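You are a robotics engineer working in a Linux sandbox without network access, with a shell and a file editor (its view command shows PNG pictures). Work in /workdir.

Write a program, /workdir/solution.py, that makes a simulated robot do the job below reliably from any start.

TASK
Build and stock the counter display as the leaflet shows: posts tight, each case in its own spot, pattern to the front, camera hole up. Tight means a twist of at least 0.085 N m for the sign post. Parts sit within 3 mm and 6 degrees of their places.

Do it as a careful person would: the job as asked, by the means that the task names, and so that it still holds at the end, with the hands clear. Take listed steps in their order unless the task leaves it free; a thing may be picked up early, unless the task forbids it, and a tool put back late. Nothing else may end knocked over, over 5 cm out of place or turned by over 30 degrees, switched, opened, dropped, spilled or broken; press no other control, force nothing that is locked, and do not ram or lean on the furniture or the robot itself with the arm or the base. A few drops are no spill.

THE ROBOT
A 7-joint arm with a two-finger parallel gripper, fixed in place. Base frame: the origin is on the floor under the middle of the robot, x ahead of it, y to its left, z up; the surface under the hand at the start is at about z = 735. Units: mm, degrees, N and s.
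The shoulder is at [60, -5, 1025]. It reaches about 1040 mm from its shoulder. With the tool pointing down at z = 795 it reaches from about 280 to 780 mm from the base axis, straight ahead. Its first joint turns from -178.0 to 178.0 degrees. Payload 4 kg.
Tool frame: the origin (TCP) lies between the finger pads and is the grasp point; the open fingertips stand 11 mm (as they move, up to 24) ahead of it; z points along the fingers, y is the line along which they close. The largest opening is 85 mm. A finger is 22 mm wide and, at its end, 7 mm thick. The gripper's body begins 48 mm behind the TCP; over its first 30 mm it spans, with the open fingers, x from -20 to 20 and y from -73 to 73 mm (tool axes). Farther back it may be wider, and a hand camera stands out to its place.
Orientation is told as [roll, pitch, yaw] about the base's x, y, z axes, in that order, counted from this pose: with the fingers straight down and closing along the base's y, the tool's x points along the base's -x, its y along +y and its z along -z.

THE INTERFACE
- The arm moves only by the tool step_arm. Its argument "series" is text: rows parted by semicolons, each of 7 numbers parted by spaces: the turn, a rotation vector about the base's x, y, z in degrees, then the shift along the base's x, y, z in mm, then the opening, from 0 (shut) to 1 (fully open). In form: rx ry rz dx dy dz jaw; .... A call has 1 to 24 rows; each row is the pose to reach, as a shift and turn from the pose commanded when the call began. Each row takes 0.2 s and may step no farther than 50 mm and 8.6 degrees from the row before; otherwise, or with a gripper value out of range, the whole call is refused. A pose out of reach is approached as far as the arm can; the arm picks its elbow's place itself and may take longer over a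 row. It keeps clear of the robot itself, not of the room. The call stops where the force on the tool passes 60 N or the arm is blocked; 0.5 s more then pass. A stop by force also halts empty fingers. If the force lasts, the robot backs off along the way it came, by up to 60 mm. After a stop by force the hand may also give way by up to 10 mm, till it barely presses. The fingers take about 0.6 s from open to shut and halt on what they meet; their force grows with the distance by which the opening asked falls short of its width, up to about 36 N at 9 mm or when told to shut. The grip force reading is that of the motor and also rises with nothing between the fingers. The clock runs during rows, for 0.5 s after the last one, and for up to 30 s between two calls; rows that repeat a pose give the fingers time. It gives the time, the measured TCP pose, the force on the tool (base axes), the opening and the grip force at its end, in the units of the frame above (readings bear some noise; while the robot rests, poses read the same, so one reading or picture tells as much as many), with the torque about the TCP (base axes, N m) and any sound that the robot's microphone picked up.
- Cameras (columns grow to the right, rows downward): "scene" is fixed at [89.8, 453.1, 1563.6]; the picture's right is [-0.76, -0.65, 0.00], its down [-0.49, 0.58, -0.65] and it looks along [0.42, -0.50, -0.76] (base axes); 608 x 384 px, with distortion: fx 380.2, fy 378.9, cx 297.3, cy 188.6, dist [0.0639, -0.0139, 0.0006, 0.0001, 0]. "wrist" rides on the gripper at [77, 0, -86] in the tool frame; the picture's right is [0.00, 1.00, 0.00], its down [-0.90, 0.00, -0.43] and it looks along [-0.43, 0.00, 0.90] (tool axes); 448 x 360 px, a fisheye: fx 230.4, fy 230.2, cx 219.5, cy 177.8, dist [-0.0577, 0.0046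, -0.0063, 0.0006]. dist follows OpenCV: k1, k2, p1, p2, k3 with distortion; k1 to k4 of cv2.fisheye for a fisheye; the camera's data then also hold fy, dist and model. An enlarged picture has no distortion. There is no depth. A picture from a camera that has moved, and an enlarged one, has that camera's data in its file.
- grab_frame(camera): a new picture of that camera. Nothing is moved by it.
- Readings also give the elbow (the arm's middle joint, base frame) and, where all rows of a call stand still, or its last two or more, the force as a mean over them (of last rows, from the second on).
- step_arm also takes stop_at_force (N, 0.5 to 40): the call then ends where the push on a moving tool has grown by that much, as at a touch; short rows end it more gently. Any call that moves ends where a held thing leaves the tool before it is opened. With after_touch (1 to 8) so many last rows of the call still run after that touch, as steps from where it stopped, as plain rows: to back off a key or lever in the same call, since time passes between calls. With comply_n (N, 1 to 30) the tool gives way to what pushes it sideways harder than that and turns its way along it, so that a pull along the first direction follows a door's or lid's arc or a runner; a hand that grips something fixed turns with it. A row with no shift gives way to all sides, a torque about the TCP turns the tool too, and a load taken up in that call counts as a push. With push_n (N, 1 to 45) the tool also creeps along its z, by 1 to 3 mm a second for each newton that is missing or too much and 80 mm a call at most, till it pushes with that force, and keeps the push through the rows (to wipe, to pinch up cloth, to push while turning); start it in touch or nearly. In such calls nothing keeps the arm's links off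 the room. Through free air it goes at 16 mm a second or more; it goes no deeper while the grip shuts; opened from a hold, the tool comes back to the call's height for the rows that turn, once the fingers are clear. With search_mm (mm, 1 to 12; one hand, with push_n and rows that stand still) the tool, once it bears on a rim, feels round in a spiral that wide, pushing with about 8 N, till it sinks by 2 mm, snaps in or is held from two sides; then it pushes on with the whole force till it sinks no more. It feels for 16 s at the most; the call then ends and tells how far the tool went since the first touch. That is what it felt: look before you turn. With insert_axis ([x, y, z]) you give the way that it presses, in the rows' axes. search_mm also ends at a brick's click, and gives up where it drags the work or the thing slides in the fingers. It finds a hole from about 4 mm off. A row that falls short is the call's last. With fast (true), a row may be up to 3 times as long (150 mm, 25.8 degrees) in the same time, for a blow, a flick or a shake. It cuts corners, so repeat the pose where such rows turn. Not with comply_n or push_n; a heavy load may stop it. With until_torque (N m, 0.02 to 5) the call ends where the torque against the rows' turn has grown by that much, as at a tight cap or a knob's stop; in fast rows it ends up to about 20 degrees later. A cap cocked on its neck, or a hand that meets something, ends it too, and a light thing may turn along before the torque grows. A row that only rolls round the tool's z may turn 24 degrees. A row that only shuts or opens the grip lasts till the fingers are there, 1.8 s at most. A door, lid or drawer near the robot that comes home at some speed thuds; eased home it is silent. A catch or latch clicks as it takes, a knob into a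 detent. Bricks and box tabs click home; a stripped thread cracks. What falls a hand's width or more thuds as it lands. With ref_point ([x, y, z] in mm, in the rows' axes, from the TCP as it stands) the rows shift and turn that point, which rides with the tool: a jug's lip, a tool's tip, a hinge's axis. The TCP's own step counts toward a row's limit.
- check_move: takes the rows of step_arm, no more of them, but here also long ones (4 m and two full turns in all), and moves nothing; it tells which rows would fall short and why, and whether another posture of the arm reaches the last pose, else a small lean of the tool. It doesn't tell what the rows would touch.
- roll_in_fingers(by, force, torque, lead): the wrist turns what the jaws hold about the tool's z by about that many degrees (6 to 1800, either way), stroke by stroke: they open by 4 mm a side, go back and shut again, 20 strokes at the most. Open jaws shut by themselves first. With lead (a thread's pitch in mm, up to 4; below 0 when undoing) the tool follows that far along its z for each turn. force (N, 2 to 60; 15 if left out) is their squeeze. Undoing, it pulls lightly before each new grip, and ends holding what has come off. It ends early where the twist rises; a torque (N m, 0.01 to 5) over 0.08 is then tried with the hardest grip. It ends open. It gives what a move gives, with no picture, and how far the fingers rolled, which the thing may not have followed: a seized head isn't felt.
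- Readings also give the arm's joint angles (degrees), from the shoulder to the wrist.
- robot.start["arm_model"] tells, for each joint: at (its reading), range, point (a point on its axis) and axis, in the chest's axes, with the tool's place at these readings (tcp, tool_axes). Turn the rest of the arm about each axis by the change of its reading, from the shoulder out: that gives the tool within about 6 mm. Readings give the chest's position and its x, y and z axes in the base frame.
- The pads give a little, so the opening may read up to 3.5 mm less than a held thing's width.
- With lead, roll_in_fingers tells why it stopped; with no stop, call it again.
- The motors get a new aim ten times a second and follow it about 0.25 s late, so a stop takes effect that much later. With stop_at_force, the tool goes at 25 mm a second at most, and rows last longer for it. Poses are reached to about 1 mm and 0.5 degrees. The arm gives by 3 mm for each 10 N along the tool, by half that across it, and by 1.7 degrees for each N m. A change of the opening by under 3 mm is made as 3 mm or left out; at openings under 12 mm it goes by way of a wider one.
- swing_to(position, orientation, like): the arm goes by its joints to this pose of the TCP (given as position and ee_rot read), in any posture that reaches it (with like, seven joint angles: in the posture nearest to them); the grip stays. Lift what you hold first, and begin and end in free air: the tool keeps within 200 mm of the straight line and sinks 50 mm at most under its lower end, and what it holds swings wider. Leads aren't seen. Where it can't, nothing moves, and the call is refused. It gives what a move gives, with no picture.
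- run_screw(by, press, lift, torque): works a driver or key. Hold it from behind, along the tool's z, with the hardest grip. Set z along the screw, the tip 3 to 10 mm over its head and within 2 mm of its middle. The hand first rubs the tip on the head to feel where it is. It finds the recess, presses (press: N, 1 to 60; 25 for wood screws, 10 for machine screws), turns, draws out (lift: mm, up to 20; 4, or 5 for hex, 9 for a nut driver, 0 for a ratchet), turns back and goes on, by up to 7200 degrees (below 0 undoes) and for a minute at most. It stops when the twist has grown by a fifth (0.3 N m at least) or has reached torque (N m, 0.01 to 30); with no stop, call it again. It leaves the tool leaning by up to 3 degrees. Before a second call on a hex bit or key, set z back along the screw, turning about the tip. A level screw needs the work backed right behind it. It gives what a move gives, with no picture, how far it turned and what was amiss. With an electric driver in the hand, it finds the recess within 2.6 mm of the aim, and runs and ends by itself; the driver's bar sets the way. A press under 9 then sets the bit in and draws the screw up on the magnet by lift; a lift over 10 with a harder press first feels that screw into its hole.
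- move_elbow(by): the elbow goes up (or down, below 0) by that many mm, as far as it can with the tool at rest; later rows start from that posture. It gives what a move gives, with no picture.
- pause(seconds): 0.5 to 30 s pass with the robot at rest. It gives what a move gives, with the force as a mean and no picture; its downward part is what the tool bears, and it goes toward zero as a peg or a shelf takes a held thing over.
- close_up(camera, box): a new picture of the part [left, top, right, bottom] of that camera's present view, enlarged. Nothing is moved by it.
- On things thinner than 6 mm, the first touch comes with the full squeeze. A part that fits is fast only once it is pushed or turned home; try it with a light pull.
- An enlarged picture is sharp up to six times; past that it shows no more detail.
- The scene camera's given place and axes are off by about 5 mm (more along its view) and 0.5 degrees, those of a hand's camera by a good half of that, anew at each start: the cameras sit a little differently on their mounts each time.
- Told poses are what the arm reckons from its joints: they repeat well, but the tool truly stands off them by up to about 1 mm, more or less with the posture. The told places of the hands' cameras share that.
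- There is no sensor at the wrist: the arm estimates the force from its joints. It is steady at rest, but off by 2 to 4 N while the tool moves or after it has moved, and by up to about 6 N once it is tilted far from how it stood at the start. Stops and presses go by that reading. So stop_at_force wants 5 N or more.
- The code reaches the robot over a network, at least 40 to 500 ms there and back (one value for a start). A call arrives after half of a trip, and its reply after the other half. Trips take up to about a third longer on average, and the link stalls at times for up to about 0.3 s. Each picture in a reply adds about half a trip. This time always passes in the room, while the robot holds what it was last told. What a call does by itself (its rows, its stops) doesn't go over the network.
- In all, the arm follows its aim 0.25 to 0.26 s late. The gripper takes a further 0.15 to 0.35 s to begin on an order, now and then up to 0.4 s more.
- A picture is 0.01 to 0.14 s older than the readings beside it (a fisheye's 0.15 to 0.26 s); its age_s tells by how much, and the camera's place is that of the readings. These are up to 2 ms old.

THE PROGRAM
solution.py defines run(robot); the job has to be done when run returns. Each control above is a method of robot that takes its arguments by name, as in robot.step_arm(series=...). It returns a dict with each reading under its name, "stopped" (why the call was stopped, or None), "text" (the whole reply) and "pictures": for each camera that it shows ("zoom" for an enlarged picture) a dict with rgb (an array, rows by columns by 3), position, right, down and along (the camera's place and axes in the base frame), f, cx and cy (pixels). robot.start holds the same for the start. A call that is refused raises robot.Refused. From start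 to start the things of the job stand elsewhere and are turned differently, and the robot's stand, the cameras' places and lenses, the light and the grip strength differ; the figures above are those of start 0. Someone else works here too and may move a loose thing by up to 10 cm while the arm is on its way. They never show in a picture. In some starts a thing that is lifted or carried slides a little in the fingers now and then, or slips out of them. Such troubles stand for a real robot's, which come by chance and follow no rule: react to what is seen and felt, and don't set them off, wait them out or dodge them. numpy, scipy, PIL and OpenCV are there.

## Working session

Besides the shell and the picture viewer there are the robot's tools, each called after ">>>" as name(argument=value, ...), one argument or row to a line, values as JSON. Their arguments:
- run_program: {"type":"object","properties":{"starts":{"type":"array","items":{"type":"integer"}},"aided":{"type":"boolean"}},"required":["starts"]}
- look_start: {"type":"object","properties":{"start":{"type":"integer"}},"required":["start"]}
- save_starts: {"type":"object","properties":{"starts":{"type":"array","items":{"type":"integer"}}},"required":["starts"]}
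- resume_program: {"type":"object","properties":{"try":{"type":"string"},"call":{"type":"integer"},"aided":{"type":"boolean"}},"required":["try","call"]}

Start 0 reads:
clock: 0.0
position: [441.5, 199.9, 1048.3]
ee_rot: [0.0, 0.0, 0.0]
contact_force: [0.0, 0.0, 0.0]
ft_torque: [0.0, 0.0, 0.0]
grip_width: 85.0
grip_force: 0.0
joint angles: [0.2, 21.6, -39.7, 84.5, 13.9, 78.8, 139.4]
elbow: [210.9, -5.9, 1416.9]
chest position: [0.2, 0.1, 1024.8]
chest axes: [[1.0, 0.0004, 0.0], [-0.0004, 1.0, 0.0], [0.0, 0.0, 1.0]]
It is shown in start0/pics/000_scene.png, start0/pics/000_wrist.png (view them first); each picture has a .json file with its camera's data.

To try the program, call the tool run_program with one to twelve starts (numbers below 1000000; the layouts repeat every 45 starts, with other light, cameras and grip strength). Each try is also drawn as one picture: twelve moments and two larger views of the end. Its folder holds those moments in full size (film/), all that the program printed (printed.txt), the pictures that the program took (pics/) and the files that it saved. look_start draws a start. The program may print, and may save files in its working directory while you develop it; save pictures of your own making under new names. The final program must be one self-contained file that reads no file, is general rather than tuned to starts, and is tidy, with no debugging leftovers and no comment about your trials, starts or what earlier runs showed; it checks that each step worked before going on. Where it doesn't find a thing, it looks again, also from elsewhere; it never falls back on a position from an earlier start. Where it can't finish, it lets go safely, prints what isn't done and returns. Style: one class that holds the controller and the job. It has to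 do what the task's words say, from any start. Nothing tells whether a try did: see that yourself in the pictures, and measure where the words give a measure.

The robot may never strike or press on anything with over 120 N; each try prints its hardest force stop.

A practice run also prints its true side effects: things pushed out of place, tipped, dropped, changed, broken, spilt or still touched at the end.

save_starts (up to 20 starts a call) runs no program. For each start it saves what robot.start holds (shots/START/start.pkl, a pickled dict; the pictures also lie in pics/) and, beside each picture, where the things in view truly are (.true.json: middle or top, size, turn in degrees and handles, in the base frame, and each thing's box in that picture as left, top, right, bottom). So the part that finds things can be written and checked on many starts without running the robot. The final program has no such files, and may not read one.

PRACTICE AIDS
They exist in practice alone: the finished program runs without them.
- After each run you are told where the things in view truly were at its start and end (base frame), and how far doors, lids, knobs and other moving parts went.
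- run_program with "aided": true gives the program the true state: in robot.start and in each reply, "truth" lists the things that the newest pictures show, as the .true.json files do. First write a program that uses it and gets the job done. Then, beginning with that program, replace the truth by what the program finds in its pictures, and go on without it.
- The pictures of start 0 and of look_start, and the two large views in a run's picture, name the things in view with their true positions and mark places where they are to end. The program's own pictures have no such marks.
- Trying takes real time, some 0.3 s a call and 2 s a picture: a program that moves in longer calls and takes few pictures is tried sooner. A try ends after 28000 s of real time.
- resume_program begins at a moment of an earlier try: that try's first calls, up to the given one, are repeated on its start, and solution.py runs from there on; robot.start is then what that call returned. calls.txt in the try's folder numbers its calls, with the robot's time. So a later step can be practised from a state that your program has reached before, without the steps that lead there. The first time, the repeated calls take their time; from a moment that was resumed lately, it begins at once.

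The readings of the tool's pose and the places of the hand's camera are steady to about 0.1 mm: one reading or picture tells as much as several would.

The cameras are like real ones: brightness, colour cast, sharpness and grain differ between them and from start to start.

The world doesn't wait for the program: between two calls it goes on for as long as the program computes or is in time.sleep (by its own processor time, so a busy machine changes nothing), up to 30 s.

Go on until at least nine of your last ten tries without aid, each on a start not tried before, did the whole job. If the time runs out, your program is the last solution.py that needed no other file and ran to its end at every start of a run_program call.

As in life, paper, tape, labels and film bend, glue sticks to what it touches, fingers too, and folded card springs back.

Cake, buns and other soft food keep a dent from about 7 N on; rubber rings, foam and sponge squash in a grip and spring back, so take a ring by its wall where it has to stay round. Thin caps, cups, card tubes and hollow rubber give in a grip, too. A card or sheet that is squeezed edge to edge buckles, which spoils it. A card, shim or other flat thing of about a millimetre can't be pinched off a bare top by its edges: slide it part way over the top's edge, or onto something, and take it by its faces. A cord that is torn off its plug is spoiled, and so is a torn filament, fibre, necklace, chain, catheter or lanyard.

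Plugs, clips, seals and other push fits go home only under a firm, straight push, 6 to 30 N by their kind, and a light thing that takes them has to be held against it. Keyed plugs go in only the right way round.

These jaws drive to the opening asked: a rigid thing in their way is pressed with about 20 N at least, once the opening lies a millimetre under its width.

```bash
cd /workdir; ls -laR . | head -50; cat start0/pics/*.json; nproc; free -g; python3 -V
```

```text
.:
total 16
drwxr-xr-x  4 agent agent 4096 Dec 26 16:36 .
drwxr-xr-x 22 root  root  4096 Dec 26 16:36 ..
drwxr-xr-x  2 agent agent 4096 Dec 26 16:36 pics
drwxr-xr-x  3 agent agent 4096 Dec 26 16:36 start0

./pics:
total 8
drwxr-xr-x 2 agent agent 4096 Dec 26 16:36 .
drwxr-xr-x 4 agent agent 4096 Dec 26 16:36 ..

./start0:
total 12
drwxr-xr-x 3 agent agent 4096 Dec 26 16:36 .
drwxr-xr-x 4 agent agent 4096 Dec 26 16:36 ..
drwxr-xr-x 2 agent agent 4096 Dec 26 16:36 pics

./start0/pics:
total 668
drwxr-xr-x 2 agent agent   4096 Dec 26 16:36 .
drwxr-xr-x 3 agent agent   4096 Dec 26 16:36 ..
-rw-r--r-- 1 agent agent    272 Jan  1  1970 000_scene.json
-rw-r--r-- 1 agent agent 385973 Jan  1  1970 000_scene.png
-rw-r--r-- 1 agent agent    270 Jan  1  1970 000_wrist.json
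-rw-r--r-- 1 agent agent 277332 Jan  1  1970 000_wrist.png
{"position": [89.8, 453.1, 1563.6], "right": [-0.7632, -0.6461, 0.0], "down": [-0.4902, 0.579, -0.6515], "along": [0.4209, -0.4972, -0.7586], "f": 380.2, "cx": 297.3, "cy": 188.6, "fy": 378.9, "dist": [0.0639, -0.0139, 0.0006, 0.0001, 0], "model": "radial", "age_s": 0.12}{"position": [364.7, 199.8, 1134.6], "right": [-0.0006, 1.0, 0.0003], "down": [0.9028, 0.0004, 0.4302], "along": [0.4302, 0.0006, -0.9028], "f": 230.4, "cx": 219.5, "cy": 177.8, "fy": 230.2, "dist": [-0.0577, 0.0046, -0.0063, 0.0006], "model": "fisheye", "age_s": 0.228}2
               total        used        free      shared  buff/cache   available
Mem:               3           0           3           0           0           3
Swap:              0           0           0
Python 3.13.15
```

View /workdir/start0/pics/000_scene.png

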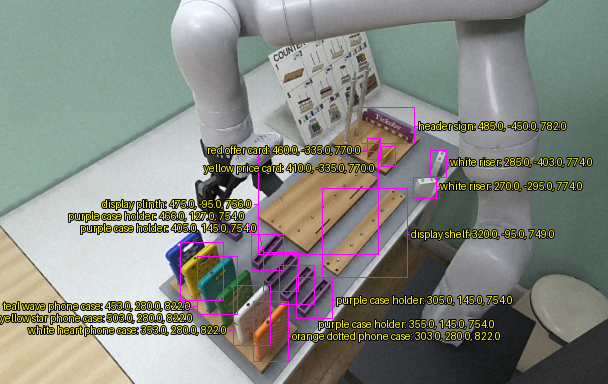

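View /workdir/start0/pics/000_wrist.png

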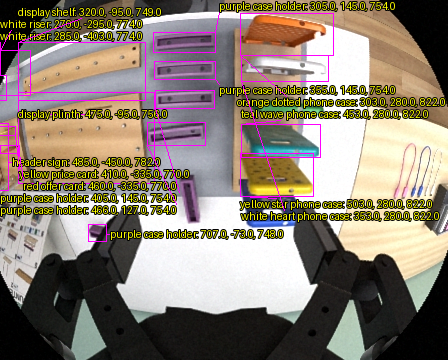

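>>> save_starts(
  starts=[0,1,2,3,4,5,6,7,8,9,10,11,12,13,14,15,16,17,18,19],
)

```text
shots/0: start.pkl, pics/000_scene.true.json, pics/000_wrist.true.json
shots/1: start.pkl, pics/000_scene.true.json, pics/000_wrist.true.json
shots/2: start.pkl, pics/000_scene.true.json, pics/000_wrist.true.json
shots/3: start.pkl, pics/000_scene.true.json, pics/000_wrist.true.json
shots/4: start.pkl, pics/000_scene.true.json, pics/000_wrist.true.json
shots/5: start.pkl, pics/000_scene.true.json, pics/000_wrist.true.json
shots/6: start.pkl, pics/000_scene.true.json, pics/000_wrist.true.json
shots/7: start.pkl, pics/000_scene.true.json, pics/000_wrist.true.json
shots/8: start.pkl, pics/000_scene.true.json, pics/000_wrist.true.json
shots/9: start.pkl, pics/000_scene.true.json, pics/000_wrist.true.json
shots/10: start.pkl, pics/000_scene.true.json, pics/000_wrist.true.json
shots/11: start.pkl, pics/000_scene.true.json, pics/000_wrist.true.json
shots/12: start.pkl, pics/000_scene.true.json, pics/000_wrist.true.json
shots/13: start.pkl, pics/000_scene.true.json, pics/000_wrist.true.json
shots/14: start.pkl, pics/000_scene.true.json, pics/000_wrist.true.json
shots/15: start.pkl, pics/000_scene.true.json, pics/000_wrist.true.json
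shots/16: start.pkl, pics/000_scene.true.json, pics/000_wrist.true.json
shots/17: start.pkl, pics/000_scene.true.json, pics/000_wrist.true.json
shots/18: start.pkl, pics/000_scene.true.json, pics/000_wrist.true.json
shots/19: start.pkl, pics/000_scene.true.json, pics/000_wrist.true.json
```

>>> look_start(
  start=1,
)

```text
clock: 0.0
position: [61.9, 371.2, 1119.3]
ee_rot: [0.0, 0.0, 0.1]
contact_force: [0.0, 0.0, 0.0]
ft_torque: [0.0, 0.0, 0.0]
grip_width: 85.2
grip_force: 0.1
joint angles: [88.3, 7.8, -1.5, 84.6, 0.2, 87.6, 90.4]
elbow: [67.0, 57.0, 1442.1]
chest position: [0.2, -0.2, 1024.8]
chest axes: [[1.0, 0.0, 0.0], [0.0, 1.0, 0.0], [0.0, 0.0, 1.0]]
pictures: runs/002_start1/pics/000_scene.png, runs/002_start1/pics/000_wrist.png
```

```bash
cd /workdir; ls -R shots/0 runs; python3 -c "
import json
for c in ['scene','wrist']:
    d=json.load(open(f'shots/0/pics/000_{c}.true.json'))
    print(type(d))
    for x in (d if isinstance(d,list) else d.items()): print(x)
    print()
import pickle
s=pickle.load(open('shots/0/start.pkl','rb'))
for k,v in s.items():
    if k!='pictures': print(k,v)
    else:
        for c,p in v.items(): print(c,{a:(b if a!='rgb' else b.shape) for a,b in p.items()})
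"
```

```text
runs:
002_start1

runs/002_start1:
pics

runs/002_start1/pics:
000_scene.json
000_scene.png
000_wrist.json
000_wrist.png

shots/0:
pics
start.pkl

shots/0/pics:
000_scene.json
000_scene.png
000_scene.true.json
000_wrist.json
000_wrist.png
000_wrist.true.json
<class 'dict'>
('time_s', 0.0)
('things', [{'name': 'display plinth', 'centre': [475.0, -95.0, 756.0], 'size': [320.0, 170.0, 30.0], 'yaw': -90.0, 'tilt': 0, 'foot_top_z': [741.0, 771.0], 'box': [258, 151, 378, 254]}, {'name': 'white riser', 'centre': [285.0, -403.0, 774.0], 'size': [18.0, 46.0, 67.0], 'yaw': -167.0, 'tilt': 0, 'foot_top_z': [741.0, 808.0], 'box': [430, 150, 446, 177]}, {'name': 'white riser', 'centre': [270.0, -295.0, 774.0], 'size': [18.0, 46.0, 67.0], 'yaw': -40.0, 'tilt': 0, 'foot_top_z': [741.0, 808.0], 'box': [413, 177, 436, 198]}, {'name': 'display shelf', 'centre': [320.0, -95.0, 749.0], 'size': [320.0, 46.0, 17.0], 'yaw': -90.0, 'tilt': 0, 'foot_top_z': [741.0, 758.0], 'box': [322, 188, 407, 277]}, {'name': 'header sign', 'centre': [485.0, -450.0, 782.0], 'size': [185.0, 15.0, 50.0], 'yaw': 0.0, 'tilt': 0, 'foot_top_z': [757.0, 807.0], 'box': [361, 107, 414, 143]}, {'name': 'yellow price card', 'centre': [410.0, -335.0, 770.0], 'size': [60.0, 3.0, 46.0], 'yaw': -90.0, 'tilt': 0, 'foot_top_z': [747.0, 793.0], 'box': [381, 146, 395, 166]}, {'name': 'red offer card', 'centre': [460.0, -335.0, 770.0], 'size': [60.0, 3.0, 46.0], 'yaw': -90.0, 'tilt': 0, 'foot_top_z': [747.0, 793.0], 'box': [367, 138, 380, 159]}, {'name': 'purple case holder', 'centre': [305.0, 145.0, 754.0], 'size': [95.0, 24.0, 26.0], 'yaw': -90.0, 'tilt': 0, 'foot_top_z': [741.0, 767.0], 'box': [296, 277, 332, 318]}, {'name': 'teal wave phone case', 'centre': [453.0, 280.0, 822.0], 'size': [86.0, 149.0, 12.0], 'yaw':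 -90.0, 'tilt': 92, 'foot_top_z': [747.0, 896.0], 'box': [197, 256, 237, 314]}, {'name': 'purple case holder', 'centre': [355.0, 145.0, 754.0], 'size': [95.0, 24.0, 26.0], 'yaw': -90.0, 'tilt': 0, 'foot_top_z': [741.0, 767.0], 'box': [279, 265, 314, 304]}, {'name': 'orange dotted phone case', 'centre': [303.0, 280.0, 822.0], 'size': [86.0, 149.0, 12.0], 'yaw': -90.0, 'tilt': 92, 'foot_top_z': [747.0, 896.0], 'box': [253, 301, 288, 361]}, {'name': 'purple case holder', 'centre': [405.0, 145.0, 754.0], 'size': [95.0, 24.0, 26.0], 'yaw': -90.0, 'tilt': 0, 'foot_top_z': [741.0, 767.0], 'box': [263, 252, 298, 291]}, {'name': 'yellow star phone case', 'centre': [503.0, 280.0, 822.0], 'size': [86.0, 149.0, 12.0], 'yaw': -90.0, 'tilt': 92, 'foot_top_z': [747.0, 896.0], 'box': [180, 242, 223, 300]}, {'name': 'purple case holder', 'centre': [466.0, 127.0, 754.0], 'size': [95.0, 24.0, 26.0], 'yaw': 95.0, 'tilt': 0, 'foot_top_z': [741.0, 767.0], 'box': [251, 234, 283, 270]}, {'name': 'white heart phone case', 'centre': [353.0, 280.0, 822.0], 'size': [86.0, 149.0, 12.0], 'yaw': -90.0, 'tilt': 92, 'foot_top_z': [747.0, 896.0], 'box': [233, 285, 270, 345]}, {'name': 'purple case holder', 'centre': [707.0, -73.0, 748.0], 'size': [95.0, 24.0, 26.0], 'yaw': 80.0, 'tilt': 0, 'foot_top_z': [735.0, 761.0]}])

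<class 'dict'>
('time_s', 0.0)
('things', [{'name': 'display plinth', 'centre': [475.0, -95.0, 756.0], 'size': [320.0, 170.0, 30.0], 'yaw': -90.0, 'tilt': 0, 'foot_top_z': [741.0, 771.0], 'box': [18, 92, 154, 183]}, {'name': 'white riser', 'centre': [285.0, -403.0, 774.0], 'size': [18.0, 46.0, 67.0], 'yaw': -167.0, 'tilt': 0, 'foot_top_z': [741.0, 808.0], 'box': [-12, 75, 6, 100]}, {'name': 'white riser', 'centre': [270.0, -295.0, 774.0], 'size': [18.0, 46.0, 67.0], 'yaw': -40.0, 'tilt': 0, 'foot_top_z': [741.0, 808.0], 'box': [-8, 50, 30, 95]}, {'name': 'display shelf', 'centre': [320.0, -95.0, 749.0], 'size': [320.0, 46.0, 17.0], 'yaw': -90.0, 'tilt': 0, 'foot_top_z': [741.0, 758.0], 'box': [18, 42, 145, 100]}, {'name': 'header sign', 'centre': [485.0, -450.0, 782.0], 'size': [185.0, 15.0, 50.0], 'yaw': 0.0, 'tilt': 0, 'foot_top_z': [757.0, 807.0], 'box': [-20, 123, 8, 190]}, {'name': 'yellow price card', 'centre': [410.0, -335.0, 770.0], 'size': [60.0, 3.0, 46.0], 'yaw': -90.0, 'tilt': 0, 'foot_top_z': [747.0, 793.0], 'box': [-4, 126, 15, 135]}, {'name': 'red offer card', 'centre': [460.0, -335.0, 770.0], 'size': [60.0, 3.0, 46.0], 'yaw': -90.0, 'tilt': 0, 'foot_top_z': [747.0, 793.0], 'box': [0, 145, 19, 153]}, {'name': 'purple case holder', 'centre': [305.0, 145.0, 754.0], 'size': [95.0, 24.0, 26.0], 'yaw': -90.0, 'tilt': 0, 'foot_top_z': [741.0, 767.0], 'box': [153, 32, 215, 52]}, {'name': 'teal wave phone case', 'centre': [453.0, 280.0, 822.0], 'size': [86.0, 149.0, 12.0], 'yaw': -90.0, 'tilt': 92, 'foot_top_z': [747.0, 896.0], 'box': [241, 124, 320, 157]}, {'name': 'purple case holder', 'centre': [355.0, 145.0, 754.0], 'size': [95.0, 24.0, 26.0], 'yaw': -90.0, 'tilt': 0, 'foot_top_z': [741.0, 767.0], 'box': [154, 61, 215, 79]}, {'name': 'orange dotted phone case',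 'centre': [303.0, 280.0, 822.0], 'size': [86.0, 149.0, 12.0], 'yaw': -90.0, 'tilt': 92, 'foot_top_z': [747.0, 896.0], 'box': [240, 13, 333, 55]}, {'name': 'purple case holder', 'centre': [405.0, 145.0, 754.0], 'size': [95.0, 24.0, 26.0], 'yaw': -90.0, 'tilt': 0, 'foot_top_z': [741.0, 767.0], 'box': [155, 90, 214, 108]}, {'name': 'yellow star phone case', 'centre': [503.0, 280.0, 822.0], 'size': [86.0, 149.0, 12.0], 'yaw': -90.0, 'tilt': 92, 'foot_top_z': [747.0, 896.0], 'box': [240, 153, 313, 196]}, {'name': 'purple case holder', 'centre': [466.0, 127.0, 754.0], 'size': [95.0, 24.0, 26.0], 'yaw': 95.0, 'tilt': 0, 'foot_top_z': [741.0, 767.0], 'box': [147, 122, 205, 145]}, {'name': 'white heart phone case', 'centre': [353.0, 280.0, 822.0], 'size': [86.0, 149.0, 12.0], 'yaw': -90.0, 'tilt': 92, 'foot_top_z': [747.0, 896.0], 'box': [241, 55, 328, 81]}, {'name': 'purple case holder', 'centre': [707.0, -73.0, 748.0], 'size': [95.0, 24.0, 26.0], 'yaw': 80.0, 'tilt': 0, 'foot_top_z': [735.0, 761.0], 'box': [88, 224, 106, 241]}])

stopped None
text clock: 0.0
position: [441.5, 199.9, 1048.3]
ee_rot: [0.0, 0.0, 0.0]
contact_force: [0.0, 0.0, 0.0]
ft_torque: [0.0, 0.0, 0.0]
grip_width: 85.0
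grip_force: 0.0
joint angles: [0.2, 21.6, -39.7, 84.5, 13.9, 78.8, 139.4]
elbow: [210.9, -5.9, 1416.9]
chest position: [0.2, 0.1, 1024.8]
chest axes: [[1.0, 0.0004, 0.0], [-0.0004, 1.0, 0.0], [0.0, 0.0, 1.0]]
clock 0.0
position [441.5, 199.9, 1048.3]
ee_rot [0.0, 0.0, 0.0]
contact_force [0.0, 0.0, 0.0]
ft_torque [0.0, 0.0, 0.0]
grip_width 85.0
grip_force 0.0
joint angles [0.2, 21.6, -39.7, 84.5, 13.9, 78.8, 139.4]
elbow [210.9, -5.9, 1416.9]
chest position [0.2, 0.1, 1024.8]
chest axes [[1.0, 0.0004, 0.0], [-0.0004, 1.0, 0.0], [0.0, 0.0, 1.0]]
scene {'position': array([  89.8,  453.1, 1563.6]), 'right': array([-0.7632, -0.6461,  0.    ]), 'down': array([-0.4902,  0.579 , -0.6515]), 'along': array([ 0.4209, -0.4972, -0.7586]), 'f': 380.2, 'cx': 297.3, 'cy': 188.6, 'fy': 378.9, 'dist': array([ 0.0639, -0.0139,  0.0006,  0.0001,  0.    ]), 'model': 'radial', 'age_s': 0.12, 'rgb': (384, 608, 3)}
wrist {'position': array([ 364.7,  199.8, 1134.6]), 'right': array([-6.e-04,  1.e+00,  3.e-04]), 'down': array([9.028e-01, 4.000e-04, 4.302e-01]), 'along': array([ 4.302e-01,  6.000e-04, -9.028e-01]), 'f': 230.4, 'cx': 219.5, 'cy': 177.8, 'fy': 230.2, 'dist': array([-0.0577,  0.0046, -0.0063,  0.0006]), 'model': 'fisheye', 'age_s': 0.228, 'rgb': (360, 448, 3)}
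arm_model {'at': [0.23, 21.64, -39.66, 84.53, 13.87, 78.79, 139.4], 'range': [[-175.0, 175.0], [-126.0, 126.0], [-175.0, 175.0], [2.0, 145.0], [-175.0, 175.0], [-117.0, 117.0], [-175.0, 175.0]], 'point': [[60.0, 0.0, -128.4], [60.0, -5.4, 0.0], [137.6, -11.4, 195.5], [211.4, -6.2, 392.6], [362.9, 131.7, 353.6], [441.7, 199.4, 333.1], [441.6, 199.6, 165.6]], 'axis': [[0.0, 0.0, 1.0], [-0.004, 1.0, 0.0], [-0.3688, -0.0015, -0.9295], [-0.5963, 0.7675, 0.2354], [-0.745, -0.6383, 0.1941], [-0.6506, 0.7594, 0.0003], [-0.0001, -0.0004, 1.0]], 'slides': [False, False, False, False, False, False, False], 'tcp': [441.6, 199.7, 23.6], 'tool_axes': [[-1.0, 0.0002, -0.0001], [0.0002, 1.0, 0.0004], [0.0001, 0.0004, -1.0]]}
```

View /workdir/runs/002_start1/pics/000_scene.png

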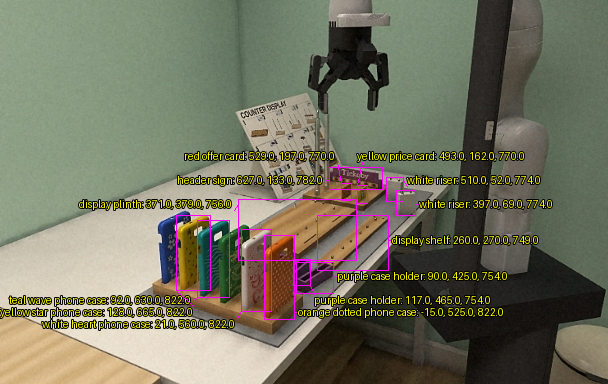

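```bash
cd /workdir; mkdir -p tmp; cat > tmp/mont.py <<'E'
import sys,cv2,numpy as np
def mont(files,out,cols=3,scale=1.0):
    ims=[cv2.imread(f) for f in files]
    h=max(i.shape[0] for i in ims);w=max(i.shape[1] for i in ims)
    rows=(len(ims)+cols-1)//cols
    M=np.zeros((rows*h,cols*w,3),np.uint8)
    for k,i in enumerate(ims):
        i=i.copy()
        cv2.putText(i,files[k][-32:],(4,14),0,0.45,(0,255,255),1)
        M[k//cols*h:k//cols*h+i.shape[0],k%cols*w:k%cols*w+i.shape[1]]=i
    if scale!=1: M=cv2.resize(M,None,fx=scale,fy=scale,interpolation=cv2.INTER_AREA if scale<1 else cv2.INTER_CUBIC)
    cv2.imwrite(out,M)
if __name__=='__main__':
    mont(sys.argv[4:],sys.argv[1],int(sys.argv[2]),float(sys.argv[3]))
E
python3 tmp/mont.py tmp/a.png 3 1 shots/{0,1,2,3,4,5,6,7,8,9,10,11}/pics/000_scene.png
python3 tmp/mont.py tmp/b.png 4 1 shots/{0,1,2,3,4,5,6,7,8,9,10,11}/pics/000_wrist.png
```

```text
(no output)
```

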